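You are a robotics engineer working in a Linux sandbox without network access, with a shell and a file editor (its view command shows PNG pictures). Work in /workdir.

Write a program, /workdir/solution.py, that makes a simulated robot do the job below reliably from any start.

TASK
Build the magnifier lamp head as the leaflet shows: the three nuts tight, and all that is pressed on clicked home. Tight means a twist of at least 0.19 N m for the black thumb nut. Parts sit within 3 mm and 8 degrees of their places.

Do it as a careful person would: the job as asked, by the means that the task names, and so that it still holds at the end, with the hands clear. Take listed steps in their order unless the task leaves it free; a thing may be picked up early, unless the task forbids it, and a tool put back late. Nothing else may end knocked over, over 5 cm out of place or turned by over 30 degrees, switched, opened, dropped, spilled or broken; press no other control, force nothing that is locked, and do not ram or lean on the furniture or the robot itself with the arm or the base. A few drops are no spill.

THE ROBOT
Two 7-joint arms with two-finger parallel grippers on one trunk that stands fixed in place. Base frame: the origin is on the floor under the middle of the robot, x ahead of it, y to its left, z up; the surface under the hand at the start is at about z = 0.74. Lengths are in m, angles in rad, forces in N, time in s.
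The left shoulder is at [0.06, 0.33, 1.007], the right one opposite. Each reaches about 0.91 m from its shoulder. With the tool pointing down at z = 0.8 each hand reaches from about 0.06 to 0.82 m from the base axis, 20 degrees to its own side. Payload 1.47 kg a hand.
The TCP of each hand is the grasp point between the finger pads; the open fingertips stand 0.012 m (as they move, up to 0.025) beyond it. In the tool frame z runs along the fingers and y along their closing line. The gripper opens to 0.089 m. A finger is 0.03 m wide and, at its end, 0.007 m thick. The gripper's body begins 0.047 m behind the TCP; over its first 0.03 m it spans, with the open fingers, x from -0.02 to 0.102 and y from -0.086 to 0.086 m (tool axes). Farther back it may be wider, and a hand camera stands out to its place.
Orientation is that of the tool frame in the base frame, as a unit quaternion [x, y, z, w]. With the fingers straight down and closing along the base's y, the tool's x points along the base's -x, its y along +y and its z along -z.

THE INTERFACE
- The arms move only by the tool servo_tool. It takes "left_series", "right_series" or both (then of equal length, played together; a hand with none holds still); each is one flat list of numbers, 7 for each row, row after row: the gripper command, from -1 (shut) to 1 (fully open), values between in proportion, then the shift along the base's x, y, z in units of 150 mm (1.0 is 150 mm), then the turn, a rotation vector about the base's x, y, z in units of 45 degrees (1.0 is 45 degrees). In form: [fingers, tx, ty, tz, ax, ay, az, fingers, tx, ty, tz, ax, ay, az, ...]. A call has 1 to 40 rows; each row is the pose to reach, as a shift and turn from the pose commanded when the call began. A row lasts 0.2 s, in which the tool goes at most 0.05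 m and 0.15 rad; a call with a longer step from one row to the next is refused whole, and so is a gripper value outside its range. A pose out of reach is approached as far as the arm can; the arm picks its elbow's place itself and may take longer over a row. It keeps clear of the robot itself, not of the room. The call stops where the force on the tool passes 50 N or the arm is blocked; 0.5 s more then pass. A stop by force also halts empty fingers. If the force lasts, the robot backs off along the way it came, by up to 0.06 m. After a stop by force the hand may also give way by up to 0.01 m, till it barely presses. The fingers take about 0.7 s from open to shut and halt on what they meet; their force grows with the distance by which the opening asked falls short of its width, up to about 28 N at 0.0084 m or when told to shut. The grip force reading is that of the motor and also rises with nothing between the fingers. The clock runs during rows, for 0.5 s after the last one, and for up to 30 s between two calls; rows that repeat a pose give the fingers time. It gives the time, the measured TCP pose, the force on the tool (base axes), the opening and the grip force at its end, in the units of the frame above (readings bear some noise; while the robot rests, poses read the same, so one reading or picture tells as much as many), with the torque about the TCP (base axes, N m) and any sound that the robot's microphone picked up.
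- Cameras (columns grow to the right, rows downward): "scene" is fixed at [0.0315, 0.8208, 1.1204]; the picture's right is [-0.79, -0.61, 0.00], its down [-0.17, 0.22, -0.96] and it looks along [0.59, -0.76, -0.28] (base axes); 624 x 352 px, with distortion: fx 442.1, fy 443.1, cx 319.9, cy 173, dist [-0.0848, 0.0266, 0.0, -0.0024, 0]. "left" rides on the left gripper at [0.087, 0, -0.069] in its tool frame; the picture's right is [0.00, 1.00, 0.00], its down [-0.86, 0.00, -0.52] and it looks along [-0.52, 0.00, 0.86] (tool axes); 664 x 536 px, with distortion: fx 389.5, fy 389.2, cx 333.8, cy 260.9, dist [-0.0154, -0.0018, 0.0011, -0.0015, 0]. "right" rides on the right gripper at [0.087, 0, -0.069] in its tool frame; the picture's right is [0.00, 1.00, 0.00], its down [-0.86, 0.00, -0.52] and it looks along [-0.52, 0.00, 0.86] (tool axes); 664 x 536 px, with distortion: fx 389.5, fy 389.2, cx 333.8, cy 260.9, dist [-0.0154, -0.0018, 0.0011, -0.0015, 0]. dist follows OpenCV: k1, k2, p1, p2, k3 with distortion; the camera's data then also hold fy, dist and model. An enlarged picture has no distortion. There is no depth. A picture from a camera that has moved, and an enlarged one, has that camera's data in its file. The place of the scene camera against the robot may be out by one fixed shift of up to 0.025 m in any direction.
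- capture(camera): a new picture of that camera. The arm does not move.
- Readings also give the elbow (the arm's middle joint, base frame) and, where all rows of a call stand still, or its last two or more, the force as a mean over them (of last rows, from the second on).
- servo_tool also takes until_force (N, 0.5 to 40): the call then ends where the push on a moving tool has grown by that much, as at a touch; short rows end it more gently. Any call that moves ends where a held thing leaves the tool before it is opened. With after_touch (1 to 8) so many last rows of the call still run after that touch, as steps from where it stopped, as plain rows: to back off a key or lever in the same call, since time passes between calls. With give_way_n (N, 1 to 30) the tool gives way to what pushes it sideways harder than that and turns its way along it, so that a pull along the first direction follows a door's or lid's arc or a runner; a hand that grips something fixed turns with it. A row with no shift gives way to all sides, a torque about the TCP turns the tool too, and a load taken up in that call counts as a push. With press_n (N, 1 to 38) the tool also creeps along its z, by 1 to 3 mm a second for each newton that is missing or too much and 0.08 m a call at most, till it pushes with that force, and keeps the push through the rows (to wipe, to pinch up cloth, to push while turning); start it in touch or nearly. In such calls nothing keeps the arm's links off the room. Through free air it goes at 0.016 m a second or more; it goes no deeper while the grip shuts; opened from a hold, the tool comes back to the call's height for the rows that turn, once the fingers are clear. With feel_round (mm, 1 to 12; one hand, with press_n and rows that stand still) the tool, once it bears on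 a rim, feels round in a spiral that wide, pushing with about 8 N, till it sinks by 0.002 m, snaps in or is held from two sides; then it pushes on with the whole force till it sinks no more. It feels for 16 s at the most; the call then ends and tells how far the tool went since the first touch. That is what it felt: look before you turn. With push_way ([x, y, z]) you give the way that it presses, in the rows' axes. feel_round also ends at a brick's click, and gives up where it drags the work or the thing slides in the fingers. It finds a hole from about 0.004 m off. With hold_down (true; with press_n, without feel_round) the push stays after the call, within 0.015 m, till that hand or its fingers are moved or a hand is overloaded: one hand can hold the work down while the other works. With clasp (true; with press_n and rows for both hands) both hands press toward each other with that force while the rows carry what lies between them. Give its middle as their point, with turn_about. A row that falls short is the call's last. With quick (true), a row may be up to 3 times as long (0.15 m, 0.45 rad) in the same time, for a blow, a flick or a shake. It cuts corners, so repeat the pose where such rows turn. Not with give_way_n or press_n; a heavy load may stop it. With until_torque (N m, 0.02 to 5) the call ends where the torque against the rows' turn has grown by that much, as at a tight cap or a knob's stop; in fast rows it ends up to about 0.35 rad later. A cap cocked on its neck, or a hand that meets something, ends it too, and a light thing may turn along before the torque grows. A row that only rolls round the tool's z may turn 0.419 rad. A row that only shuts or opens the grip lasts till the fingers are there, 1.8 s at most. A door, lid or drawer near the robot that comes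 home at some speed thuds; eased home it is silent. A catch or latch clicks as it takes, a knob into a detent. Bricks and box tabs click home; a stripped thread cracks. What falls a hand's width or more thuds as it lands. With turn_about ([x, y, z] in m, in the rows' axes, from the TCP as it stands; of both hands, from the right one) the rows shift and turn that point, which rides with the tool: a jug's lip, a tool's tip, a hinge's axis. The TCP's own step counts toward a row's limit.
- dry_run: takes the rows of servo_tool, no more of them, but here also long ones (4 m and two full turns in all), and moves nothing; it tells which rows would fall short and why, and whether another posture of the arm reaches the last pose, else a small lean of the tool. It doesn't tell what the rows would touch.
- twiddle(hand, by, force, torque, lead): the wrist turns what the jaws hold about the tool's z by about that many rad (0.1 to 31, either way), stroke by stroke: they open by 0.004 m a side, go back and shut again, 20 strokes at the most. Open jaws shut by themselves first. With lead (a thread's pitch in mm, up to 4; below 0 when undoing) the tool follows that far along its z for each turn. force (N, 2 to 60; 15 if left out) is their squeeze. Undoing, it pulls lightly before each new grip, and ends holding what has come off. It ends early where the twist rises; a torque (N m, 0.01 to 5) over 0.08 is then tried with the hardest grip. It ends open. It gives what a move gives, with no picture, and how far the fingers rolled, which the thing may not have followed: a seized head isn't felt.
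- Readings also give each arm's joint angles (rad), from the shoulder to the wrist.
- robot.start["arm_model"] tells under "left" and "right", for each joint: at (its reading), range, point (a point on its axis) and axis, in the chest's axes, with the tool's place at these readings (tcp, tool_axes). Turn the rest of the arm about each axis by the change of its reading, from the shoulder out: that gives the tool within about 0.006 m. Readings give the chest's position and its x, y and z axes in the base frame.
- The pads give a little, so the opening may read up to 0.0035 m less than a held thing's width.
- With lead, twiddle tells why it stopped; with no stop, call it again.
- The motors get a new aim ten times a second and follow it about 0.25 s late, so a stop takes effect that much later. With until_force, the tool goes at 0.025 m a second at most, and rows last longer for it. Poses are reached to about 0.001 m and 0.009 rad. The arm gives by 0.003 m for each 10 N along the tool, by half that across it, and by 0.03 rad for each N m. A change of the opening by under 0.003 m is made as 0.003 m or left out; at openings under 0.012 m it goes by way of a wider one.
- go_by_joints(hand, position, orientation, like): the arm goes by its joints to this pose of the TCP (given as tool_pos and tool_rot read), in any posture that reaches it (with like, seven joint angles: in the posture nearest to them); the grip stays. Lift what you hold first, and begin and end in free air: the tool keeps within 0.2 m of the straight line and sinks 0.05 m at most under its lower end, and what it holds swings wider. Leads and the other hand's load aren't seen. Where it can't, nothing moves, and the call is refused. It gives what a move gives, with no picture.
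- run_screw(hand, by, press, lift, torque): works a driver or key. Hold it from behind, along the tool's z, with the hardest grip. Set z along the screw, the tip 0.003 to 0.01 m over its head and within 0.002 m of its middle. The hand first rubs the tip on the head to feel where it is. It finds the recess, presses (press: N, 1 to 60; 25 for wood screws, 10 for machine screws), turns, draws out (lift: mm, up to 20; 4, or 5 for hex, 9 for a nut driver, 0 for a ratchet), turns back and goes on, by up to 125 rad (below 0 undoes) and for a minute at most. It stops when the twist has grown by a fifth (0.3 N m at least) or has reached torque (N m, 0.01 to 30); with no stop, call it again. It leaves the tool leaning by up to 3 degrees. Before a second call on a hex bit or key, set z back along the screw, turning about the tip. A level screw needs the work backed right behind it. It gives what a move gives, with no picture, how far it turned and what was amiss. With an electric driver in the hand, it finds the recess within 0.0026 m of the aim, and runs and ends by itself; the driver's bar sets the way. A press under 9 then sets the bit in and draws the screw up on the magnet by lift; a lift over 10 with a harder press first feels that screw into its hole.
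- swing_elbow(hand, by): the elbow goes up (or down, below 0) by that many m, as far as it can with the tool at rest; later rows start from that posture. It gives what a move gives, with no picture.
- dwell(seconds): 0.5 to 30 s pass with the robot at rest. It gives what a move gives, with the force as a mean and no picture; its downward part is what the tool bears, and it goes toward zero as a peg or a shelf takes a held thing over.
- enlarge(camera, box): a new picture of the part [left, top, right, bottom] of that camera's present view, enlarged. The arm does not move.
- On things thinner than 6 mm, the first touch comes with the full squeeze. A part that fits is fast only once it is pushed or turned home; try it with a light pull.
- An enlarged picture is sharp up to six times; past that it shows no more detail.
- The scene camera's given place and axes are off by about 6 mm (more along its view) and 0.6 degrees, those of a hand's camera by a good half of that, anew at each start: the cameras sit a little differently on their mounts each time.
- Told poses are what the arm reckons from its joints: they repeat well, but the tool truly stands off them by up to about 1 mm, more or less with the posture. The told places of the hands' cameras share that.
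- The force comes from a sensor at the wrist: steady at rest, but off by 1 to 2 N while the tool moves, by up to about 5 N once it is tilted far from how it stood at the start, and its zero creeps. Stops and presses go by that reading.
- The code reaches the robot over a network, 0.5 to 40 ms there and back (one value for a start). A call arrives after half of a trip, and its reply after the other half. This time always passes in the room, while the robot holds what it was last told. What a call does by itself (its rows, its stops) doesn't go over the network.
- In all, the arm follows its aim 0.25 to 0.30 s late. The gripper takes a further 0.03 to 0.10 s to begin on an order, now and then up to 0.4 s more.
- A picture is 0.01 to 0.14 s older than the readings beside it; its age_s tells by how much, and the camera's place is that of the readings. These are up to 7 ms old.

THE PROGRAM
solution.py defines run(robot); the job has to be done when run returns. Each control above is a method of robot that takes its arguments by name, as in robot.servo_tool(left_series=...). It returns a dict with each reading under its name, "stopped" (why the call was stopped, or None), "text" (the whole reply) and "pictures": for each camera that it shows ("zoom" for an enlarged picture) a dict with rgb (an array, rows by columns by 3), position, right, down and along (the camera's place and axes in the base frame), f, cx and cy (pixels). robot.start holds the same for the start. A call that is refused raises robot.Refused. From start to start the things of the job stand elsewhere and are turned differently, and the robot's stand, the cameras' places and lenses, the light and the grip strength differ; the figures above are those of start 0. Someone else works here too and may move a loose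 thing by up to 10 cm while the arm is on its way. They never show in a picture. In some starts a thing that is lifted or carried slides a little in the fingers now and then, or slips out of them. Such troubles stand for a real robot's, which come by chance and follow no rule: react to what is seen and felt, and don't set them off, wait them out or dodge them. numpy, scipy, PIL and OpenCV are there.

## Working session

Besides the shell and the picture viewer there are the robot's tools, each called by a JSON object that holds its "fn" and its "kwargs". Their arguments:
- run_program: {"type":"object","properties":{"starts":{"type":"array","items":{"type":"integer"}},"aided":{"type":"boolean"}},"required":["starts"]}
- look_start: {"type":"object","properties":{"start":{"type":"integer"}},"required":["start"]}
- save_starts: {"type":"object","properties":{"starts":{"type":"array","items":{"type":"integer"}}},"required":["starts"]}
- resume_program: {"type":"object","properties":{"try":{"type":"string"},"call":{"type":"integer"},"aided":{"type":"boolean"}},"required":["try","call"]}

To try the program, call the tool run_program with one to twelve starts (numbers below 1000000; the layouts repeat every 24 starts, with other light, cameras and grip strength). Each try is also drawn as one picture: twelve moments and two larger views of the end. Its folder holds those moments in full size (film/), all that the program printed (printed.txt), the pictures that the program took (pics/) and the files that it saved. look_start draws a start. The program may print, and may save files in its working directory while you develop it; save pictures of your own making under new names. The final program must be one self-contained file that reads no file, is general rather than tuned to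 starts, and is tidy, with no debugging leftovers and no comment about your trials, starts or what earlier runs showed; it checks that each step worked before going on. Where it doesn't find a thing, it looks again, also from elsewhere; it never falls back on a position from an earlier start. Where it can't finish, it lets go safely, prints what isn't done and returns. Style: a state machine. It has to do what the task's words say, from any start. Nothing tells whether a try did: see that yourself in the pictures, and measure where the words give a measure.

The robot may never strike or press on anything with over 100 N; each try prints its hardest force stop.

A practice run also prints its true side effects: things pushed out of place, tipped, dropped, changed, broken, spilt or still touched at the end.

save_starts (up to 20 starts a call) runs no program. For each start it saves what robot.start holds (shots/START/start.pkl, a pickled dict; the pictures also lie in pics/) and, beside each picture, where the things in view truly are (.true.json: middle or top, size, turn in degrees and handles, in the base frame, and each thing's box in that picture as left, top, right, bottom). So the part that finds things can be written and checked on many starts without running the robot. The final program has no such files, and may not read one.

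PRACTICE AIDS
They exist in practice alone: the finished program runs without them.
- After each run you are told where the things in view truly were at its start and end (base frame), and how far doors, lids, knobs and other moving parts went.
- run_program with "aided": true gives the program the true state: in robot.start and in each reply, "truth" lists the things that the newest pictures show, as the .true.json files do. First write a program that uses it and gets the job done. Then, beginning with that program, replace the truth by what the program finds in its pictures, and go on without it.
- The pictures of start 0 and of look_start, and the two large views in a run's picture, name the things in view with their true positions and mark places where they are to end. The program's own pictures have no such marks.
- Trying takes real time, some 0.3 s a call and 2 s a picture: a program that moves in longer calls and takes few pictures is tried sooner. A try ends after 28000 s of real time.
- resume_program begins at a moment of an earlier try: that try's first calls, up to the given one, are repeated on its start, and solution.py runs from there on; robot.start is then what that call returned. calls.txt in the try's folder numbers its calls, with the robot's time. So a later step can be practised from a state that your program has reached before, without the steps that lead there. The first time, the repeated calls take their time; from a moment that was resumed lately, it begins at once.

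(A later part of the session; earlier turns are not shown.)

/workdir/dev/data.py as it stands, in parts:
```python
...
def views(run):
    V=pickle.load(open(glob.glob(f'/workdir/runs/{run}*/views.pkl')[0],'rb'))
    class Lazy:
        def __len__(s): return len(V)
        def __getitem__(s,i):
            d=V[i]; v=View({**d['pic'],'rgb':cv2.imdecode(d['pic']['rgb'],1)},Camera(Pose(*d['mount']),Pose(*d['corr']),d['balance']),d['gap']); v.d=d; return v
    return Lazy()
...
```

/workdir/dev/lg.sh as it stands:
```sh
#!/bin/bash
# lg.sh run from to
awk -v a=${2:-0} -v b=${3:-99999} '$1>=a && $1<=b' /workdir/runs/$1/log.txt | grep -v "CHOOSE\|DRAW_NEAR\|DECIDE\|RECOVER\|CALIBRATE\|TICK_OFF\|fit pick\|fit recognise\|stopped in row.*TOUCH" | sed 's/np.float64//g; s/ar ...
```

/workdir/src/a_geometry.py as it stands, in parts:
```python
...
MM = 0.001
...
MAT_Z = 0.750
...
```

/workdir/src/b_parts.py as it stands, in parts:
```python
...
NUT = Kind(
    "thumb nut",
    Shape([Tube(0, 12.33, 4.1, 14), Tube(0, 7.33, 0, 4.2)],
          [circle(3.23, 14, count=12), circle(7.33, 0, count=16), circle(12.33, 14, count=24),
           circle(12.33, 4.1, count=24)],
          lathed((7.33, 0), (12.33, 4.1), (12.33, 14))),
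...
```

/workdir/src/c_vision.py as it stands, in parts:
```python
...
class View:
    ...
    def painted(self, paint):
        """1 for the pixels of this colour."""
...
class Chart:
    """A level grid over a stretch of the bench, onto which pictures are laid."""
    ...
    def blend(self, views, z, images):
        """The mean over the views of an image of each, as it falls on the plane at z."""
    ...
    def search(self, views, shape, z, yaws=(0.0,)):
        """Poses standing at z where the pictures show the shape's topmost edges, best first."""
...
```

```bash
cd /workdir && dev/lg.sh 029_start5 900 1105 200 | grep -v "stroke\|refit"; cat dev/show.py; cat dev/data.py | head -60
```

```text
 984.0 INSPECT thumb nut #787 l tw -80/-80 e 1.26
 992.9 recognise thumb nut [94, 95, 96] (([575.2, 209.6, 792.5]), 0.2, (-0.4)) was [575.2 209.7 791.8] TRUE [575. 210. 793.] T0 y-148.0 0.9s
 992.9 INSPECT thumb nut #797 l tw 109/116 e 1.27
 997.0 swing left [-0.0929, 0.3091, 1.262] 108 None
 1008.1 recognise thumb nut [97, 98, 99] (([530.2, -42.5, 757. ]), 0.1, (-3.6)) was [529.9 -44.3 755. ] TRUE [531. -43. 757.] T0 y-90.0 0.7s
 1008.1 plan right merit 4.85 w 24 pick [530.2 -42.5 781.9] pitch 0 twist 55 spin 0.0 rest None 0.7s
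 1008.1 PICK thumb nut #810 r tw -101/-115 e 1.25
 1019.6 INSPECT thumb nut #816 r tw 59/55 e 1.24
 1029.8 recognise thumb nut [101, 102, 103] None was [530.2 -42.5 757. ] TRUE [609. -51. 757.] T0 y-88.0 0.1s
 1029.8 TROUBLE the thumb nut is not where it was
 1031.8 SURVEY thumb nut #829 r tw -100/-115 e 1.25
 1049.7 swing right [-0.1, -0.3311, 1.2579] -89 None
 1072.8 stock [104, 105, 106, 107, 108, 109, 110, 111] neck h(769,240) diffus(696,420) thumb (453,-196) thumb (608,-53) thumb (521,103) thumb (516,206) thumb (531,80) thumb (453,-248) thumb (557,62) t
 1072.8 INSPECT thumb nut #860 l tw 6/0 e 1.25
 1086.0 recognise thumb nut [113, 114, 115] None was [575.9 105.9 791.8] TRUE [665. 158. 792.] T0 y19.0 0.2s
 1086.0 INSPECT thumb nut #869 l tw -101/-115 e 1.25
 1098.3 recognise thumb nut [116, 117, 118] None was [ 453.4 -195.8 755. ] TRUE [609. -51. 757.] T0 y-88.0 0.0s
 1098.3 TROUBLE the thumb nut is not where it was
 1100.2 SURVEY thumb nut #882 r tw -115/-115 e 1.30
# show.py run scale cols n1 n2 ... : views with their fits drawn (suffix r = raw)
exec(open('/workdir/dev/data.py').read())
V=views(sys.argv[1]); sc=float(sys.argv[2]); ims=[]
for a in sys.argv[4:]:
    n=int(a.rstrip('r')); v=V[n]; im=cv2.resize(v.rgb[...,::-1],None,fx=sc,fy=sc,interpolation=cv2.INTER_AREA)
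    if not a.endswith('r'):
        last={}
        for m in range(max(0,n-3),n+1):
            for who,ns,name,p,R in V[m].d.get('fits',[]):
                if n in ns: last[name]=Pose(p,R)
        for name,p in last.items(): draw(v,SH[name],p,sc=sc,im=im)
    im=np.ascontiguousarray(im[::-1,::-1]); cv2.putText(im,f"{n} {v.d['state']}",(3,14),0,0.5,(0,255,255),1); ims.append(im)
cv2.imwrite('/tmp/a.png',grid(ims,int(sys.argv[3])))
import pickle,glob,sys,time,numpy as np,cv2,os
np.set_printoptions(precision=1,suppress=True,linewidth=190)
for f in sorted(glob.glob('/workdir/src/[a-z]_*.py')): exec(compile(open(f).read(),f,'exec'))
def views(run):
    V=pickle.load(open(glob.glob(f'/workdir/runs/{run}*/views.pkl')[0],'rb'))
    class Lazy:
        def __len__(s): return len(V)
        def __getitem__(s,i):
            d=V[i]; v=View({**d['pic'],'rgb':cv2.imdecode(d['pic']['rgb'],1)},Camera(Pose(*d['mount']),Pose(*d['corr']),d['balance']),d['gap']); v.d=d; return v
    return Lazy()
def draw(v,shape,pose,cover=(),sc=1.0,window=0.8e-3,im=None):
    if im is None: im=cv2.resize(v.rgb[...,::-1],None,fx=sc,fy=sc,interpolation=cv2.INTER_CUBIC)
    P,pl,seen=trace(v,shape,pose,window,cover); m=np.abs((pl*(P-v.camera.p)).sum(1))<window/2
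    for u,s in zip((v.project(P)+0.5)*sc-0.5,seen&m): cv2.circle(im,(int(u[0]*16),int(u[1]*16)),20,(0,255,0) if s else (0,0,255),-1,cv2.LINE_AA,4)
    return im
def grid(ims,cols):
    h=max(i.shape[0] for i in ims); w=max(i.shape[1] for i in ims)
    ims=[np.pad(i,((0,h-i.shape[0]),(0,w-i.shape[1]),(0,0))) for i in ims]
    while len(ims)%cols: ims=ims+[ims[0]*0]
    return np.vstack([np.hstack(ims[i:i+cols]) for i in range(0,len(ims),cols)])
SH={k.name:k.shape for k in KINDS}; SH['housing']=HOUSING
```

```bash
cd /workdir && grep "stock" runs/029_start5/log.txt | sed 's/ yellow([^)]*)//g; s/ purple([^)]*)//g' | cut -c1-520 | head -3; cat > dev/nutmap.py <<'E'
exec(open('/workdir/dev/data.py').read())
V=views(sys.argv[1]); ns=list(range(int(sys.argv[2]),int(sys.argv[2])+8)); vs=[V[n] for n in ns]
chart=Chart((0.40,-0.40),(0.88,0.62)); z=MAT_Z+5*MM
sc=chart.blend(vs,z,[v.painted(NUT.paint) for v in vs])
rgb=np.dstack([chart.blend(vs,z,[v.rgb[...,c].astype(np.float32) for v in vs]) for c in (2,1,0)])
g=cv2.GaussianBlur(sc,(0,0),5/1.5)
im=np.vstack([np.rot90(x,1)[:,::-1] for x in (rgb,np.dstack([sc*255]*3))]).astype(np.uint8)
cv2.imwrite('/tmp/a.png',cv2.resize(im,None,fx=1.5,fy=1.5))
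E
python3 dev/nutmap.py 029_start5 104
```

```text
  106.0   stock [18, 19, 20, 21, 22, 23, 24, 25] cushio(779,-211) magnif(573,-128) clamp (711,-25) neck h(768,238) diffus(696,419) thumb (495,-146) thumb (512,14) thumb (530,-44) thumb (605,55) thumb (599,260) thumb (518,209) fuse(686,-136) lamp d(615,1) dimmer(768,82) housing [604.9 157.7 750. ] tilt 0.0 az 0 yaw 0.8 mat [650.7 157.5 750. ] [162.3 397.8   0. ] 0.0 15.2s
 1072.8   stock [104, 105, 106, 107, 108, 109, 110, 111] neck h(769,240) diffus(696,420) thumb (453,-196) thumb (608,-53) thumb (521,103) thumb (516,206) thumb (531,80) thumb (453,-248) thumb (557,62) thumb (611,56) thumb (593,259) fuse(686,-136) lamp d(615,4) dimmer(768,82) housing [605.7 158.  750. ] tilt 0.0 az 0 yaw 0.3 mat [650.7 157.5 750. ] [162.3 397.8   0. ] 0.0 2.9s
 1140.3   stock [119, 120, 121, 122, 123, 124, 125, 126] neck h(768,238) diffus(696,420) thumb (403,222) thumb (368,-210) thumb (415,247) thumb (368,396) thumb (436,-215) thumb (368,420) thumb (761,660) thumb (388,-291) thumb (607,-56) thumb (439,-83) fuse(686,-135) lamp d(616,4) dimmer(769,82) housing [605.4 158.1 749.8] tilt 0.0 az 0 yaw 0.3 mat [650.7 157.5 750. ] [162.3 397.8   0. ] 0.0 3.3s
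```

View /tmp/a.png

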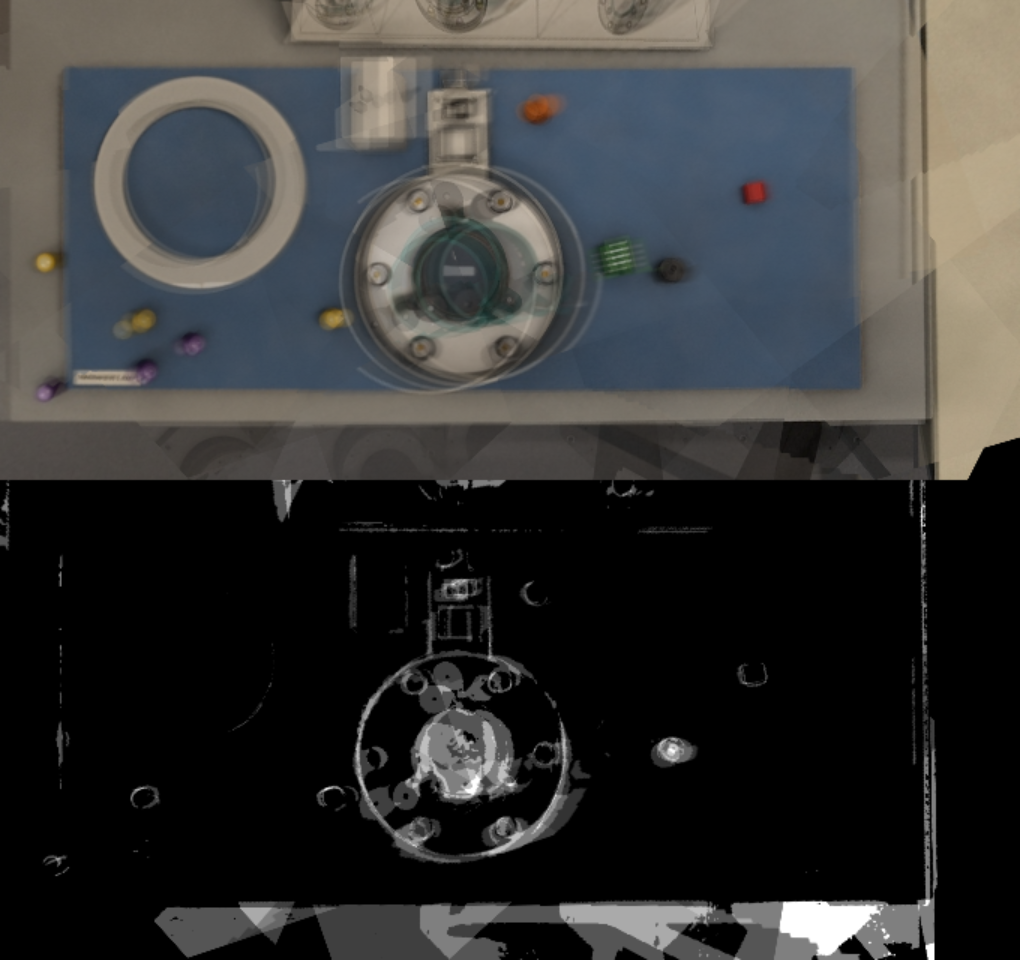

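```bash
cd /workdir && dev/lg.sh 029_start9 2690 2860 230 | grep -v "stroke\|refit"; echo; dev/lg.sh 029_start9 0 330 200 | grep -v "stroke\|refit" | head -30
```

```text
 2691.9 touch 3 [760.1 31. 800.5] [ 2.9 1.8 -0.5] height 9.6
 2691.9 #2103 r {'press_n': 9} [759.7 30.8 800. ] F [2.0, 0.9, 6.8] Tz -0.03 gap 0.0321 
 2693.2 #2104 r {'press_n': 17} [759.3 30.5 799.3] F [0.0, 0.5, 15.1] Tz 0.0 gap 0.0321 
 2696.9 pushed (9, 17) [760.1 31.4 800.3] [0.1 0. 4.7] False height 9.4
 2696.9 #2108 r {'press_n': 24} [759.7 31.1 799. ] F [-1.6, -0.6, 20.0] Tz -0.04 gap 0.0321 
 2698.3 #2109 r {'press_n': 31} [758.5 31.2 797.9] F [3.8, 2.4, 27.5] Tz 0.13 gap 0.0321 heard: snap
 2702.0 pushed (24, 31) [759.2 31.6 797.8] [-3. -1.1 8.8] True height 7.0
 2703.8 PRESS lamp driver #2113 r tw -36/-37 e 1.09
 2706.1 DONE lamp driver [764.7 31.6 769.2] TRUE [764. 33. 769.] T0 y-89.0
 2706.1 INSPECT neck hood #2116 r tw -35/-38 e 1.12
 2710.8 swing right [-0.08, -0.278, 1.2651] 38 None
 2724.2 recognise neck hood [230, 231, 232] (([819.3, 86. , 768.4]), 0.2, (-0.0)) was [817.3 86.7 769.5] TRUE [820. 87. 768.] T0 y-90.0 0.1s
 2724.2 plan None 0.1s
 2724.2 plan None 0.2s
 2724.2 TROUBLE no hand can take the neck hood
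 2726.3 SURVEY neck hood #2131 l tw -104/-115 e 1.10
 2763.9 swing right [-0.0351, -0.2009, 1.258] -112 None
 2770.5 stock [233, 234, 235, 236, 237, 238, 239, 240] neck h(818,87) diffus(746,268) dimmer(820,-72) housing [631.6 31.1 750.3] tilt 0.0 az 0 yaw 0.2 mat [701.2 6.7 750. ] [162.9 397.6 0. ] 0.13 4.4s
 2770.5 INSPECT neck hood #2163 l tw 2/-0 e 1.20
 2786.1 recognise neck hood [242, 243, 244] (([819.4, 85.9, 768.1]), 0.2, (-0.1)) was [818.1 86.9 769.4] TRUE [820. 87. 768.] T0 y-90.0 0.1s
 2786.1 plan None 0.1s
 2786.1 plan None 0.2s
 2786.1 TROUBLE no hand can take the neck hood
 2788.2 SURVEY neck hood #2175 l tw -107/-114 e 1.10
 2835.9 stock [245, 246, 247, 248, 249, 250, 251, 252] neck h(356,-472) diffus(746,268) dimmer(822,-71) housing [631.7 31.1 750.2] tilt 0.0 az 0 yaw 0.2 mat [701.2 6.7 750. ] [162.9 397.6 0. ] 0.13 5.1s
 2835.9 INSPECT neck hood #2206 l tw 1/0 e 1.20
 2845.0 swing left [-0.0981, 0.327, 1.2591] 11 None
 2854.5 recognise neck hood [254, 255, 256] None was [ 355.9 -471.5 767.9] TRUE [820. 87. 768.] T0 y-90.0 0.5s
 2854.5 TROUBLE the neck hood is not where it was
 2856.8 SURVEY neck hood #2220 r tw 101/115 e 1.29

 0.0 EXPLORE cushion ring #0 l tw -142/-149 e 1.29
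 28.9 swing left [0.2621, 0.18, 1.166] 42 None
 42.6 swing left [-0.1, 0.338, 1.2581] 113 None
 54.6 swing right [0.3021, -0.229, 1.1469] 52 None
 70.3 SURVEY cushion ring #60 r tw 117/130 e 1.14
 110.8 stock [19, 20, 21, 22, 23, 24, 25, 26] cushio(785,-354) magnif(672,-323) clamp (818,-180) neck h(817,87) diffus(746,268) thumb (548,-156) thumb (587,-310) thumb (641,-399) thumb (656,108) thumb
 147.5 INSPECT cushion ring #101 l tw 71/70 e 1.26
 163.0 recognise cushion ring [29, 30, 31] (([ 784. , -354.9, 754.3]), 0.6, (1.8)) was [ 784.7 -354. 753.6] TRUE [ 783. -354. 754.] T0 y174.0 0.0s
 163.0 plan right merit 4.03 w 8 pick [ 743.5 -356.2 778.6] pitch 0 twist 94 spin 30 rest None 0.4s
 163.0 PICK cushion ring #113 r tw 103/115 e 1.10
 184.4 ALIGN cushion ring #131 r tw 82/94 e 1.13
 187.6 swing right [0.2599, -0.235, 1.2059] -83 None
 195.4 fit see_hold [34] 79/81 moved [-0.5 -0.8 -1. ] [-0.7 0.3 -0.3] at [633.6 29.5 783.4]
 195.4 INSERT cushion ring #140 r tw 82/88 e 1.19
 200.7 touch 3 [598.1 10.1 796. ] [ 0.1 0.2 -0.4] height 17.4
 201.6 INSPECT cushion ring #145 r tw 82/88 e 1.18
 212.9 recognise cushion ring [36, 37, 38] (([633. , 29.4, 762.7]), 0.6, (1.0)) was [632.5 29.3 772.1] TRUE [632. 30. 762.] T0 y-160.0 0.3s
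 212.9 INSPECT magnifier lens #156 r tw -107/-115 e 1.16
 223.8 recognise magnifier lens [39, 40, 41] (([ 672.1, -324.1, 757.4]), 0.6, (2.3)) was [ 672.4 -323.1 756.7] TRUE [ 671. -323. 757.] T0 y-90.0 0.1s
 223.8 plan right merit 4.84 w 7 pick [ 632.1 -315.1 782.5] pitch 0 twist 76 spin 30 rest None 0.5s
 223.8 PICK magnifier lens #168 r tw 110/114 e 1.22
 245.2 ALIGN magnifier lens #186 r tw 75/76 e 1.25
 253.1 fit see_hold [44] 88/97 moved [-0.4 -0.9 -0.8] [-0.2 0.2 -0.5] at [634.3 29.9 786.3]
 253.1 INSERT magnifier lens #194 r tw 66/72 e 1.18
 258.3 touch 3 [594.1 20.5 800.7] [-0.2 -0.1 -0.6] height 18.7
 260.6 touch 3 [593.9 20.6 799.6] [-0.1 -0.1 0.1] height 17.7
 262.2 INSPECT magnifier lens #201 r tw 65/72 e 1.18
 273.9 recognise magnifier lens [46, 47, 48] (([633.6, 30.1, 774.5]), 0.2, (0.3)) was [632.9 30.3 775.5] TRUE [632. 31. 774.] T0 y-63.0 0.1s
 273.9 INSPECT clamp ring #212 r tw -109/-115 e 1.16
 286.0 recognise clamp ring [49, 50, 51] (([ 821. , -182.1, 756.5]), 0.2, (62.9)) was [ 817.7 -180.2 756.8] TRUE [ 810. -181. 756.] T0 y93.0 1.9s
```

```bash
cd /workdir && dev/lg.sh 029_start0 2880 3010 230 | grep -v "stroke\|refit"
```

```text
 2881.0 fit see_hold [286] 83/84 moved [-1.1 0. 1. ] [-0. -5.3 -0. ] at [746.4 58.6 808. ]
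 2881.0 fit see_hold [286] 82/84 moved [0.2 0. 0.3] [-0. -0.5 -0. ] at [747.1 58.6 809.3]
 2881.0 INSERT dimmer knob #2318 l tw 54/39 e 1.19
 2889.6 touch 3 [736.1 58. 824.2] [-1.1 -0.1 0. ] height 42.7
 2892.0 touch 3 [735.7 58.1 822.3] [-1. 0. 0.] height 40.8
 2892.0 #2329 l {'press_n': 9} [735.3 58.6 817.9] F [-1.1, -0.3, 7.6] Tz -0.02 gap 0.0221 
 2893.4 #2330 l {'press_n': 17} [735.1 58.7 817.3] F [-1.8, 0.7, 16.3] Tz -0.01 gap 0.0221 
 2897.0 pushed (9, 17) [735.3 58.9 817.9] [-0.9 -0.3 4.7] False height 36.4
 2897.0 #2334 l {'press_n': 24} [735. 58.8 816.1] F [-0.7, -0.3, 19.5] Tz -0.05 gap 0.0221 heard: snap
 2900.6 pushed (24, 31) [735.6 58.2 816.3] [-1.1 0. 5.7] True height 34.9
 2902.0 PRESS dimmer knob #2338 l tw 66/44 e 1.18
 2904.3 DONE dimmer knob [746.3 58.1 793.2] TRUE [746. 58. 794.] T0 y-87.0
 2904.3 INSPECT diffuser ring #2341 l tw 60/43 e 1.20
 2915.3 recognise diffuser ring [289, 290, 291] (([679.9, 312.5, 758.9]), 0.3, (3.6)) was [679.7 312.7 759.1] TRUE none 0.1s
 2915.3 dry left row 6, 7, 8, 9 (row 6: joint 7 at its end (1 is at the shoulder); short by 0.003 m
 2915.3 plan left merit 4.80 w 4 pick [637.4 376.5 785.5] pitch 0 twist 29 spin -30 rest None 0.5s
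 2915.3 PICK diffuser ring #2353 l tw -104/-115 e 1.22
 2932.9 ALIGN diffuser ring #2364 l tw 29/29 e 1.25
 2932.9 #2365 l {} [606.3 151.6 862.3] F [-0.8, 0.0, -0.1] Tz -0.04 gap 0.0 stopped in row 6 (left hand): the held thing left the tool; the commanded pose is now the measured one
 2937.3 JOINTS left None
 2948.1 TROUBLE the fingers hold 0.0 mm, not the diffuser ring
 2948.1 SURVEY diffuser ring #2369 l tw 11/19 e 1.24
 2968.3 swing left [-0.1001, 0.3369, 1.2579] -57 None
 2994.6 stock [293, 294, 295, 296, 297, 298, 299, 300] housing [602.5 59.3 750. ] tilt 0.0 az 0 yaw -0.4 mat [651. 57.7 750. ] [163. 397.8 0. ] 0.0 1.9s
 2994.6 INSPECT diffuser ring #2401 l tw 3/0 e 1.24
 3007.2 recognise diffuser ring [302, 303, 304] None was [602.5 59.3 781.5] TRUE none 0.8s
 3007.2 TROUBLE no diffuser ring is in sight
 3007.2 SURVEY diffuser ring #2410 l tw -105/-115 e 1.23
```

```bash
cd /workdir && python3 dev/show.py 029_start0 0.6 3 294r 295r 296r 302r 303r 304r
```

```text
(no output)
```

View /tmp/a.png

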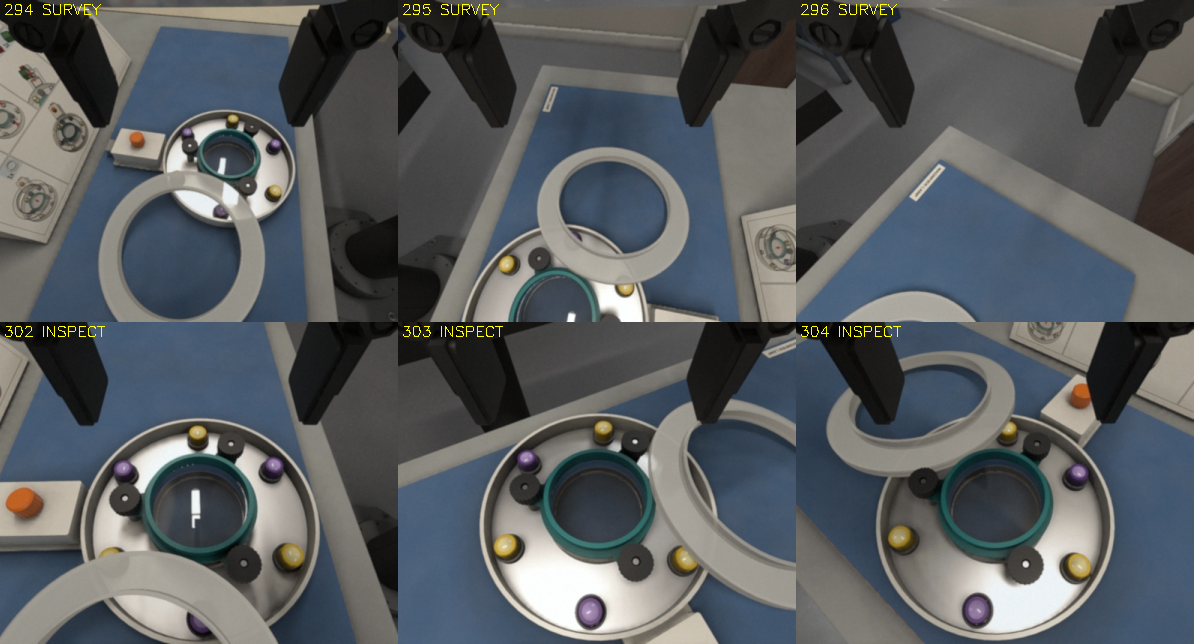

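```bash
cd /workdir && grep -c "held thing left" runs/029_*/log.txt; dev/lg.sh 029_start0 255 290 210 | grep -v "stroke\|refit"; echo ...; dev/lg.sh 029_start0 400 560 150 | grep -v "stroke\|refit" | awk 'NR<16 || NR>30'; echo ...;  dev/lg.sh 029_start0 650 700 210 | grep -v "stroke\|refit"; echo ...;  dev/lg.sh 029_start0 2500 2550 210 | grep -v "stroke\|refit"
```

```text
runs/029_start0/log.txt:2
runs/029_start1/log.txt:0
runs/029_start11/log.txt:0
runs/029_start2/log.txt:0
runs/029_start3/log.txt:0
runs/029_start4/log.txt:0
runs/029_start5/log.txt:0
runs/029_start9/log.txt:0
 262.6 recognise clamp ring [49, 50, 51] (([ 731.1, -132.2, 756.8]), 0.1, (0.1)) was [ 731.1 -131.9 756. ] TRUE [ 741. -133. 756.] T0 y-90.0 0.1s
 262.6 plan right merit 4.68 w 6 pick [ 691.9 -142.7 780.2] pitch 0 twist 89 spin 0.0 rest None 0.5s
 262.6 PICK clamp ring #223 r tw 120/115 e 1.12
 284.5 #243 r {} [ 692.5 -142.7 862.4] F [0.1, 0.0, 0.5] Tz 0.0 gap 0.0 stopped in row 4 (right hand): the held thing left the tool; the commanded pose is now the measured one
 286.0 TROUBLE the right hand did not get where it was sent
 286.0 SURVEY clamp ring #243 r tw 95/89 e 1.18
...
 405.7 touch 3 [566.9 46.8 829.1] [-0.7 0.1 0.5] height 47.8
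 408.0 touch 3 [566.8 46.8 829.1] [-0.3 0.6 0.2] height 47.9
 424.1 touch 3 [567.5 47.5 828.9] [-0.4 0.2 0.6] height 47.4
 426.4 touch 3 [567.2 47.4 828.9] [-0.5 -0.1 0.5] height 47.4
 428.1 fit see_hold [72] 89/141 moved [-0. 0.1 -0.7] [-1. -0.1 -0.4] at [606.1 59.6 806.3]
 432.3 touch 3 [566.2 46.3 829.3] [-0.2 -0.1 0.9] height 47.7
 434.5 touch 3 [566.2 45.4 829. ] [-0.4 -0.2 0.5] height 47.4
 448.5 touch 3 [566.7 48.3 829.3] [-0.4 0.1 0.5] height 47.6
 450.7 touch 3 [566.2 48.1 829.1] [-0.7 0.4 0.3] height 47.4
 455.8 touch 3 [567. 45.7 828.9] [-0.4 0.1 0.7] height 47.5
 457.9 touch 3 [566.7 45.3 829. ] [-0.4 0.2 2.5] height 47.6
 459.7 fit see_hold [73] 91/136 moved [-0. 0.1 -0.2] [-0.3 -0.1 2.1] at [605.2 57.4 806.1]
 463.9 touch 3 [566.9 46.3 829.2] [-0.3 0.1 0.9] height 47.7
 466.1 touch 3 [567.1 46.6 829.1] [-0.2 0. 0.8] height 47.6
 471.2 touch 3 [568.9 45.2 829. ] [-0.1 -0.1 0.4] height 47.5
 536.6 TROUBLE the clamp ring does not go in
 547.6 touch 2.5 [ 680.2 -122.5 782.3] [-0.2 0.3 0.2] 
 549.9 SURVEY clamp ring #470 r tw 63/72 e 1.18
...
 651.0 fit see_hold [93] 128/141 moved [ 0.4 0.5 -0.4] [-0. 0.2 -1.3] at [605.4 58.9 810.4]
 651.0 INSERT clamp ring #541 r tw 55/69 e 1.19
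 667.9 touch 3 [566.5 48.2 812.1] [-0.2 0. 0.1] height 32.5
 668.9 INSPECT clamp ring #556 r tw 52/67 e 1.18
 671.8 swing right [0.2809, -0.2122, 1.1682] -108 None
 679.1 recognise clamp ring [95, 96, 97] (([606. , 58.6, 788.6]), 0.1, (0.1)) was [606.4 58.3 788.9] TRUE [616. 58. 788.] T0 y-90.0 0.4s
 679.1 INSPECT thumb nut #567 r tw -108/-115 e 1.16
 683.0 swing right [-0.0749, -0.265, 1.264] 100 None
 694.1 recognise thumb nut [98, 99, 100] None was [368. 344. 755.] TRUE [473. 191. 752.] T90 y92.0 0.0s
 694.1 TROUBLE the thumb nut is not where it was
 696.0 SURVEY thumb nut #581 l tw 81/115 e 1.24
 698.0 swing left [0.223, 0.29, 1.253] 103 None
...
 2501.3 SET_DOWN fuse #2009 r tw -74/-80 e 1.22
 2510.4 touch 2.5 [ 674.2 -233.8 778.2] [-0.4 -0.1 -0.1] 
 2513.8 INSPECT fuse #2016 r tw -91/-98 e 1.21
 2522.3 recognise fuse [241, 242, 243] (([ 674.1, -233.1, 755.2]), 91.2, (-80.5)) was [ 674.3 -233.3 755.3] TRUE [ 674. -234. 755.] T90 y-180.0 1.6s
 2522.3 plan None 0.0s
 2522.3 plan right merit 1.00 w 18 pick [ 674. -216. 778.8] pitch -5 twist 76 spin None rest (([ 655.8, -237.9, 782.1]), 72, 84) 0.1s
 2522.3 PICK fuse #2028 r tw 105/114 e 1.21
 2541.3 SET_DOWN fuse #2042 r tw 70/77 e 1.21
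 2545.1 TROUBLE the wrist would come too near the bench
```

```bash
cd /workdir && awk '$1>=286 && $1<=406' runs/029_start0/log.txt | sed 's/np.float64//g; s/array//g; s/  */ /g' | cut -c1-200 | grep -v "stopped in row.*TOUCH\|swing"; python3 dev/show.py 029_start0 0.9 2 70 71 72 73
```

```text
 286.0 TROUBLE the right hand did not get where it was sent
 286.0 RECOVER clamp ring #243 r tw 95/89 elbow 1.18
 286.0 CALIBRATE clamp ring #243 r tw 95/89 elbow 1.18
 286.0 SURVEY clamp ring #243 r tw 95/89 elbow 1.18
 328.8 stock [53, 54, 55, 56, 57, 58, 59, 60] clamp (716,-134) neck h(769,138) diffus(680,312) thumb (468,-18) thumb (474,190) thumb (566,-194) thumb (453,-264) thumb (521,1) thumb (693,4) thumb (519,
 328.8 DRAW_NEAR clamp ring #274 l tw 5/0 elbow 1.23
 328.8 CHOOSE clamp ring #274 l tw 5/0 elbow 1.23
 328.8 INSPECT clamp ring #274 l tw 5/0 elbow 1.23
 351.7 fit refit [62, 63, 64] 1141/1269 moved [ 0.2 -0.2 -0. ] [-0. 0.1 0. ] at [606. 57.2 750. ]
 351.7 recognise clamp ring [62, 63, 64] None was [605.8 57.4 788.3] TRUE [ 727. -135. 756.] T0 y-90.0 3.2s
 351.7 CHOOSE clamp ring #283 l tw -103/-116 elbow 1.22
 351.7 INSPECT clamp ring #283 l tw -103/-116 elbow 1.22
 370.5 fit recognise [65, 66, 67] 621/630 moved [ 0.2 -0.1 0.2] [ 0. 0. -0.] at [ 716.4 -133.9 756.7]
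 370.5 recognise clamp ring [65, 66, 67] (([ 716.4, -133.9, 756.7]), 0.1, (-0.3)) was [ 716.2 -133.8 756.5] TRUE [ 727. -135. 756.] T0 y-90.0 0.1s
 370.5 DECIDE clamp ring #294 r tw 97/114 elbow 1.12
 370.5 plan right merit 4.70 w 6 pick [ 677.2 -144.2 780.1] pitch 0 twist 88 spin 0.0 rest None 0.6s
 370.5 PICK clamp ring #295 r tw 97/114 elbow 1.12
 379.5 fit pick [68] 188/194 moved [ 0. -0. -0.] [0.1 0. 0. ] at [ 716.4 -133.9 756.7]
 388.5 ALIGN clamp ring #308 r tw 77/88 elbow 1.19
 391.8 fit refit [69] 359/379 moved [-0.2 0.8 0.1] [ 0. 0. -0.1] at [605.8 58. 750.2]
 396.2 fit see_hold [70] 86/137 moved [0.6 0.3 2.3] [ 0.2 -0.2 0.9] at [605.4 59.9 807.4]
 396.2 fit refit [71] 275/286 moved [ 0.1 0. -0. ] [ 0. 0. -0.] at [605.9 58. 750.2]
 396.2 INSERT clamp ring #316 r tw 56/69 elbow 1.19
 405.7 touch 3 [566.9 46.8 829.1] [-0.7 0.1 0.5] height 47.8
```

View /tmp/a.png

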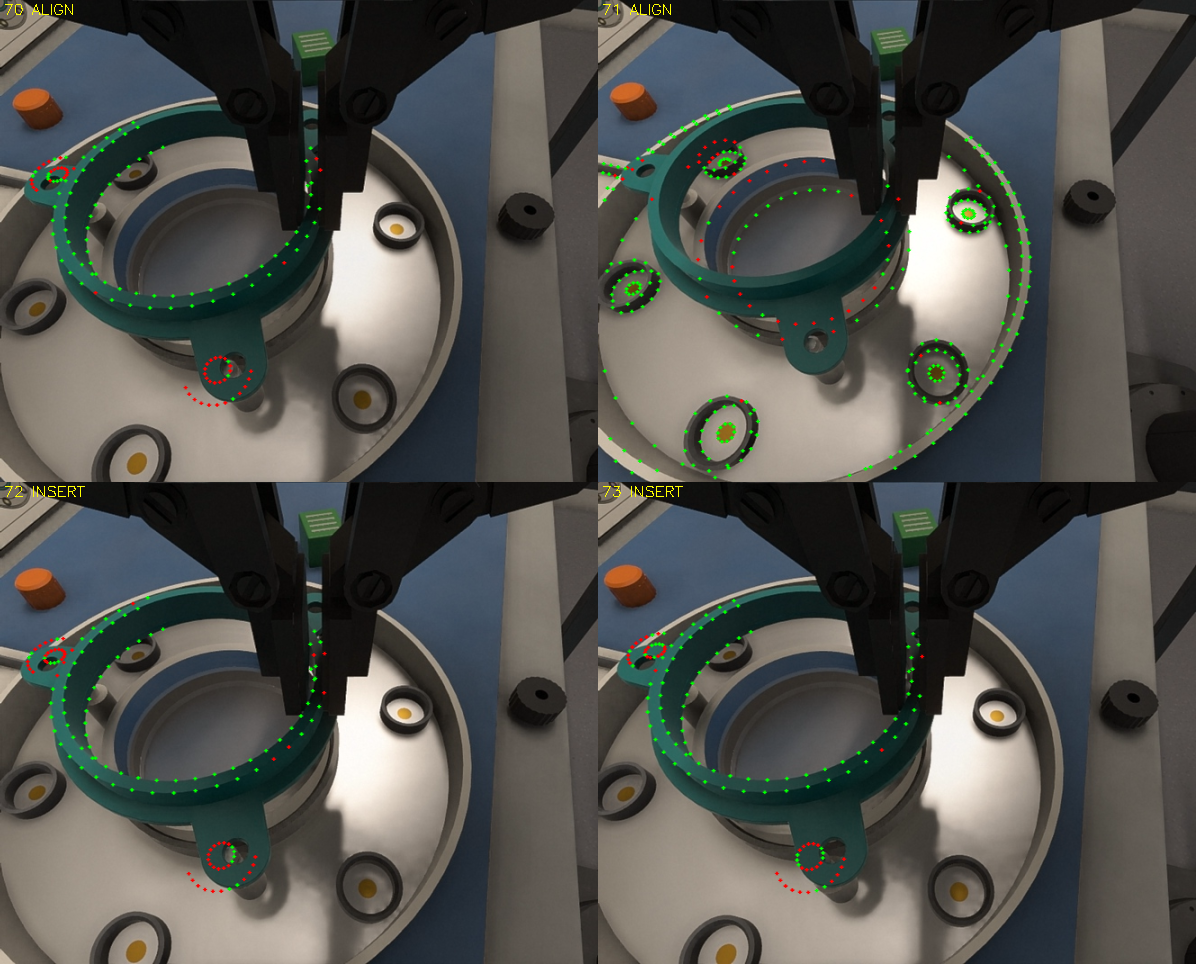

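```bash
cd /workdir && python3 - <<'E'
import re,glob,numpy as np
for d in sorted(glob.glob('runs/029_*')):
    k=''
    for l in open(d+'/log.txt'):
        w=l.split()
        if len(w)>2 and w[1]=='ALIGN': k=w[2]
        if 'fit see_hold' in l:
            m=re.search(r'\[(\d+)\] (\d+)/(\d+) moved \[(.*?)\] \[(.*?)\]',l); a=np.array(m[4].split(),float); b=np.array(m[5].split(),float)
            if int(m[2])<0.85*int(m[3]) or np.linalg.norm(a)>2.2 or np.linalg.norm(b)>6: print(d[-7:],w[0],k,m[1],m[2]+'/'+m[3],a,b)
E
echo; dev/lg.sh 029_start11 2005 2036 200 | grep -v "stroke\|refit"; dev/lg.sh 029_start11 2935 2976 200 | grep -v "stroke\|refit"; dev/lg.sh 029_start2 670 703 200 | grep -v "stroke\|refit"
```

```text
_start0 396.2 clamp 70 86/137 [0.6 0.3 2.3] [ 0.2 -0.2  0.9]
_start0 428.1 clamp 72 89/141 [-0.   0.1 -0.7] [-1.  -0.1 -0.4]
_start0 459.7 clamp 73 91/136 [-0.   0.1 -0.2] [-0.3 -0.1  2.1]
_start0 482.6 clamp 74 95/136 [ 0.  -0.  -0.3] [-0.1 -0.2  0.6]
_start0 516.6 clamp 75 89/137 [-0.   0.1 -0.2] [-0.3 -0.1 -0.2]
_start0 2162.1 yellow 198 55/72 [ 0.6 -0.  -0.1] [ 0.1 -0.4 -0. ]
_start0 2162.1 yellow 198 56/72 [0.3 0.  0.2] [ 0.  -0.3  0. ]
_start0 2215.6 yellow 206 59/72 [-0.4  0.   0.3] [ 0.  -0.1  0. ]
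_start0 2215.6 yellow 206 57/72 [-0.1  0.  -0. ] [ 0.  0. -0.]
_start0 2273.7 purple 214 58/72 [ 0.3  0.  -0.1] [-0.2 -0.6  0. ]
_start0 2273.7 purple 214 60/72 [0.2 0.  0.1] [-0.1 -0.4 -0. ]
_start0 2663.0 fuse 262 50/59 [ 1.1  0.7 -0.3] [0.6 6.  0.2]
_start0 2663.0 fuse 262 36/61 [-0.2  0.1 -0.2] [ 0.2 -0.1  0. ]
_start0 2806.2 neck 278 32/42 [ 0.7  0.  -0.1] [-0.  -0.1 -0.1]
_start1 1051.5 thumb 98 42/92 [0.2 0.1 0.1] [ 0.1 -0.3  0. ]
_start1 1729.3 yellow 139 55/65 [-0.   0.2 -0.4] [-0.2 -0.4 -0. ]
_start1 1850.4 yellow 151 51/61 [-0.4  0.9 -0.6] [ 0.  -0.5  0. ]
_start1 1850.4 yellow 151 29/60 [-0. -0. -0.] [-0.   0.1 -0. ]
_start1 2095.3 purple 179 60/72 [-0.3  0.1 -0.2] [-0.1  0.3 -0. ]
_start1 2399.5 neck 211 32/39 [-0.2  0.1 -0.3] [-0.4 -0.5  0.3]
start11 2213.4 purple 204 52/61 [-2.3 -0.7 -0.4] [-0.4 -0.5 -0. ]
start11 2328.5 purple 223 54/62 [-2.6 -0.7 -0.2] [-0.3 -0.3 -0. ]
start11 2456.7 purple 242 32/64 [-0.4 -0.5 -0.4] [-0.2 -1.1 -0. ]
start11 2456.7 purple 242 23/71 [-0.1 -0.1 -0.1] [-0.1  0.2 -0. ]
start11 2517.8 purple 250 48/65 [-0.4 -0.4 -0.3] [-0.4  0.8  0. ]
start11 2777.1 fuse 274 50/59 [-0.8 -0.6 -0.7] [-0.8  4.5 -0.2]
start11 2906.6 lamp 289 48/57 [-2.1 -0.7 -0.1] [-0.5 -1.5 -0.3]
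start11 3135.9 dimmer 315 64/65 [-2.8 -0.7  0.3] [-0.4 -0.1 -0.2]
start11 3165.5 dimmer 317 46/66 [0.1 0.  0.1] [-0.1 -0.4 -0. ]
_start2 946.1 thumb 110 88/89 [-2.3  0.4  0.2] [0.  0.8 0. ]
_start2 2132.6 yellow 177 56/72 [-0.2  0.1 -0.7] [ 0.1 -0.2  0. ]
_start2 2132.6 yellow 177 56/72 [-0.4  0.1 -0.4] [0.1 0.4 0. ]
_start2 2192.8 yellow 185 60/72 [-0.   0.1 -0.7] [ 0.1 -0.3  0. ]
_start2 2638.9 fuse 232 26/60 [-0.1  0.3  0.4] [ 0.3 -3.2  0.1]
_start2 2638.9 fuse 232 29/68 [-0.2  0.  -0.1] [-0. -0. -0.]
_start2 2755.4 fuse 250 34/59 [-0.7  0.6  0.6] [ 0.6 -1.2  0.5]
_start2 2755.4 fuse 250 28/68 [-0.  0. -0.] [-0.  -0.6 -0. ]
_start2 2943.3 neck 270 32/44 [-0.1  0.  -0.3] [-0.   0.3  0.1]
_start3 1963.0 purple 181 55/66 [ 0.2  0.2 -0.2] [ 0.1 -0.6 -0. ]
_start3 1963.0 purple 181 55/66 [ 0.1  0.2 -0. ] [ 0.1 -0.2  0. ]
_start3 2376.4 diffuser 235 43/52 [ 0.1  0.3 -0. ] [0.9 0.2 0.3]
_start4 266.9 magnifier 45 92/99 [ 2.  -0.7  0.6] [ 0.4  0.2 -0.5]
_start4 766.9 thumb 87 37/89 [ 0.2 -0.1  0.2] [-0.2 -0.3 -0. ]
_start4 1045.7 thumb 101 38/89 [ 0.2 -0.2  0.2] [-0.2 -0.3 -0. ]
_start4 1991.3 purple 173 59/72 [ 0.1  0.  -0.5] [ 0.3 -0.1  0. ]
_start4 2474.7 neck 228 33/39 [-0.1  0.1 -0.6] [-0.1  0.  -0.3]
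_start4 2638.5 diffuser 248 38/52 [0.2 0.1 0.4] [ 0.8 -0.2 -0.2]
_start9 719.4 thumb 83 79/85 [-2.1 -0.7 -0.8] [ 0.1  0.4 -0. ]
_start9 2406.9 purple 199 52/67 [-0.1  0.2 -0.2] [-0.2 -0.5  0. ]
_start9 2406.9 purple 199 53/67 [-0.1  0.2 -0.1] [ 0.  -0.1  0. ]
_start9 2602.4 fuse 219 34/61 [-0.   0.2 -0. ] [ 0.3 -2.7  0.1]
_start9 2602.4 fuse 219 22/61 [-0.3 -0.  -0.2] [ 0. -0.  0.]
_start9 2675.1 lamp 227 49/70 [-1.  -0.6  2.6] [-0.6  0.7 -0.3]

 2005.6 recognise purple bulb unit [176, 177, 178] (([582.7, 108.4, 759.1]), 0.2, (3.6)) was [581.5 109.8 759. ] TRUE [582. 109. 759.] T0 y117.0 0.8s
 2005.6 plan right merit 3.75 w 18 pick [577.3 109.5 784. ] pitch 0 twist -52 spin -15 rest None 0.9s
 2005.6 PICK purple bulb unit #1546 r tw -109/-115 e 1.15
 2025.5 ALIGN purple bulb unit #1560 r tw -50/-51 e 1.16
 2034.3 fit see_hold [181] 55/62 moved [-2. -0.7 -0.2] [-0.4 -0.1 0. ] at [703. -66.9 783.6]
 2034.3 TROUBLE the purple bulb unit sits badly in the fingers
 2942.1 touch 3 [768.3 -26.5 808.1] [ 1. -0.9 0.7] 
 2942.1 #2268 r {'press_n': 15} [767.5 -26.3 807.9] F [1.1, -1.0, 12.9] Tz 0.08 gap 0.0 
 2943.5 #2269 r {'press_n': 24} [767.1 -26.5 807.7] F [2.5, -0.5, 22.0] Tz 0.09 gap 0.0 
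 2944.8 #2270 r {'press_n': 31} [766.6 -26.7 806.7] F [-0.3, -1.4, 2.8] Tz 0.1 gap 0.0 heard: snap | stopped in row 4 (right hand): the arm was blocked; the commanded pose is now the measured one
 2946.7 pushed (15, 24, 31, 38) [766.6 -26.7 806.7] [-0.3 -1.4 2.8] True 
 2948.9 DONE lamp driver [763. -27.6 768.7] TRUE [762. -27. 769.] T0 y-93.0
 2948.9 INSPECT neck hood #2273 r tw -20/-16 e 1.16
 2952.6 #2275 l {} [911.8 139.8 877.1] F [1.2, 0.7, -1.6] Tz -0.1 gap 0.0884 left hand out of reach, approached as far as the arm can: row 17 (row 17: the arm is stretched; short by 0.035 m and 0.035 
 2960.4 JOINTS left None
 2971.3 #2279 l {} [900.7 125.1 893.6] F [0.9, 0.7, -1.5] Tz -0.09 gap 0.0884 left hand out of reach, approached as far as the arm can: row 10 (row 10: the arm is stretched; short by 0.008 m and 0.07 
 2974.7 TROUBLE the left hand did not get where it was sent
 670.6 swing left [-0.0969, 0.32, 1.26] 109 None
 681.3 recognise thumb nut [75, 76, 77] (([ 472.5, -247.4, 752.1]), 90.3, (99.0)) was [ 473.2 -246.1 755. ] TRUE [ 471. -248. 752.] T90 y-90.0 0.8s
 681.3 plan None 0.0s
 686.4 dry left row 6, 7, 8, 9 (row 6: joint 7 at its end (1 is at the shoulder); short by 0.029 m
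 686.4 plan right merit 2.80 w 24 pick [ 470.4 -247.4 770.9] pitch -0 twist -11 spin None rest (([ 513.2, -231.4, 781.2]), 0, -87) 0.7s
 686.4 PICK thumb nut #557 r tw -107/-100 e 1.26
 702.6 TROUBLE something is in the way of the right hand
```

```bash
cd /workdir && ls dev; awk '/TIGHTEN/{f=1} /INSPECT yellow/{f=0} f' runs/029_start4/log.txt | grep -v "fit refit\|CHOOSE\|swing" | sed 's/  */ /g; s/stopped in row/row/; s/(.*//' | cut -c1-150; head -3 runs/029_start4/calls.txt | cut -c1-200
```

```text
build.sh
cal.pkl
cal0.npy
collect.py
data.py
dims.py
ed.py
geo.py
hooks.py
layouts.py
lg.sh
m1.py
m2.py
m3.py
m4.py
m5.py
mkset.py
nutmap.py
set.pkl
show.py
small.pkl
t1.py
t2.py
t3.py
t4.py
t5.py
t6.py
t7.py
t8.py
top.py
tplan.py
trec.py
 1288.1 TIGHTEN yellow bulb unit #983 r tw 95/115 elbow 1.17
 1311.8 stroke 64.0 [673. 101.8 815.9] [ 0.1 -0.3 0.1] 0.03 [0.8 0.9 0.5] 0.03 0.0247 
 1320.9 stroke 64.1 [673.5 101.3 815.8] [ 0.1 -0.3 0.5] 0.02 [ 3.1 -1.1 -0.2] 0.03 0.0247 
 1333.6 stroke 64.0 [672.9 101.9 815.7] [0.3 0. 0.1] 0.02 [ 1. -1. 0.4] 0.03 0.0247 
 1342.9 stroke 63.8 [672.7 101.8 817.1] [-0.2 0.5 0. ] 0.02 [-4.1 2. 0.8] 0.07 0.024 
 1348.5 #1018 l {'until_torque': 0.11} [673.9 103.7 815.9] F [-1.4, 1.4, -0.1] Tz -0.02 gap 0.0245 row 15 
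 1355.1 stroke 52.3 [673.9 103.7 815.9] [0. 0.4 0.1] 0.02 [-1.4 1.4 -0.1] -0.02 0.0245 STOP
 1357.4 TIGHTEN yellow bulb unit #1020 l tw 6/1 elbow 1.18
 1372.3 stroke 63.9 [573.5 167.5 816.2] [-0.6 0.5 0.3] 0.01 [ 2.7 -0.2 0.1] 0.07 0.0247 
 1382.0 stroke 63.7 [573.7 167.7 817.1] [0.6 1.3 0.2] 0.04 [0.4 3.1 0.2] 0.05 0.0247 
 1391.0 stroke 64.0 [573.7 166.8 816.7] [ 0.5 0.5 -0.3] 0.05 [-0.6 2.4 0.8] 0.05 0.024 
 1396.3 #1046 l {'until_torque': 0.11} [565.6 163.4 816. ] F [0.8, 0.1, 0.1] Tz 0.0 gap 0.0245 row 4 
 1398.0 stroke 11.0 [565.6 163.4 816. ] [-0.1 0.6 0.7] 0.04 [0.8 0.1 0.1] 0.0 0.0245 STOP
 1400.2 TIGHTEN yellow bulb unit #1048 l tw -14/-20 elbow 1.27
 1426.2 stroke 63.9 [565.5 47.6 816.5] [ 0.4 -1.4 -0.7] 0.0 [ 0.2 0.5 -1.5] 0.01 0.024 
 1435.2 stroke 64.0 [565.5 47.7 815.5] [ 1.5 -0.5 -1.4] -0.01 [ 0.5 0.2 -1.3] 0.01 0.0247 
 1446.6 stroke 63.5 [565.2 47.3 816.5] [ 0.9 -0.8 -1.4] -0.01 [-1.5 0.9 -1.4] 0.06 0.0247 
 1457.9 stroke 63.8 [566. 47.7 816.4] [ 1.1 -0.7 -1.3] -0.01 [ 0.6 -0.4 -1.5] 0.04 0.0247 
 1469.6 stroke 63.8 [565.3 47.4 817.2] [ 2. 0.3 -1.5] -0.04 [ 0.1 0. -1.2] 0.05 0.024 
 1476.5 #1092 r {'until_torque': 0.11} [572.8 42.4 816.7] F [0.3, -0.6, -1.0] Tz -0.03 gap 0.0245 row 4 
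 1478.2 stroke 10.2 [572.8 42.4 816.7] [ 2. -0.5 -1.3] -0.02 [ 0.3 -0.6 -1. ] -0.03 0.0245 STOP
 1480.3 TIGHTEN yellow bulb unit #1094 r tw 37/48 elbow 1.20
 1499.8 #1108 l {'until_torque': 0.26} [673.5 109.9 815.5] F [0.6, -0.2, 0.0] Tz -0.03 gap 0.0235 row 4 
 1501.6 stroke 11.7 [673.5 109.9 815.5] [-0.2 0.3 0.3] 0.03 [ 0.6 -0.2 0. ] -0.03 0.0235 STOP
 1503.8 TIGHTEN yellow bulb unit #1110 l tw 46/41 elbow 1.19
 1515.7 #1121 l {'until_torque': 0.26} [566.1 165.1 816. ] F [-0.4, 1.5, -0.4] Tz -0.1 gap 0.0235 row 7 
 1518.5 stroke 23.7 [566.1 165.1 816. ] [-0.2 0.6 0.1] 0.04 [-0.4 1.5 -0.4] -0.1 0.0235 STOP
 1520.7 TIGHTEN yellow bulb unit #1123 l tw -24/-32 elbow 1.26
 1543.5 stroke 63.9 [564.6 47.6 816.6] [ 2. -0.1 -1.2] -0.04 [ 0.5 -0.7 -1.3] 0.07 0.024 
 1548.6 #1142 r {'until_torque': 0.26} [567.8 43.3 816.5] F [-0.1, -0.2, -0.8] Tz -0.03 gap 0.024 row 11 
 1552.4 stroke 35.3 [567.8 43.3 816.5] [ 0.4 -0.7 -1.2] 0.01 [-0.1 -0.2 -0.8] -0.03 0.024 STOP
 1554.6 TIGHTEN yellow bulb unit #1144 r tw 11/22 elbow 1.20
 1570.5 #1156 l {'until_torque': 0.26} [672.7 109.6 816.6] F [-0.6, 1.3, -0.4] Tz -0.04 gap 0.0235 row 3 
 1571.9 stroke 8.6 [672.7 109.6 816.6] [-0.6 0.7 0.2] 0.03 [-0.6 1.3 -0.4] -0.04 0.0235 STOP
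 1574.2 TIGHTEN yellow bulb unit #1158 l tw 53/44 elbow 1.18
 1586.9 #1170 l {'until_torque': 0.26} [563.9 161.7 815.6] F [-0.6, -0.4, 0.2] Tz -0.06 gap 0.0247 row 3 
 1587.9 stroke 2.8 [563.9 161.7 815.6] [-0.8 -0.3 0.2] 0.03 [-0.6 -0.4 0.2] -0.06 0.0247 STOP
 1590.1 TIGHTEN yellow bulb unit #1172 l tw -3/-12 elbow 1.27
 1606.0 #1184 r {'until_torque': 0.26} [572.1 42.2 816.1] F [0.7, -1.0, -1.1] Tz -0.03 gap 0.0245 row 4 
 1607.7 stroke 11.1 [572.1 42.2 816.1] [ 0.6 -0.6 -1.2] 0.04 [ 0.7 -1. -1.1] -0.03 0.0245 STOP
1 3.4 s servo_tool
2 4.8 s swing_elbow
3 5.9 s servo_tool
```

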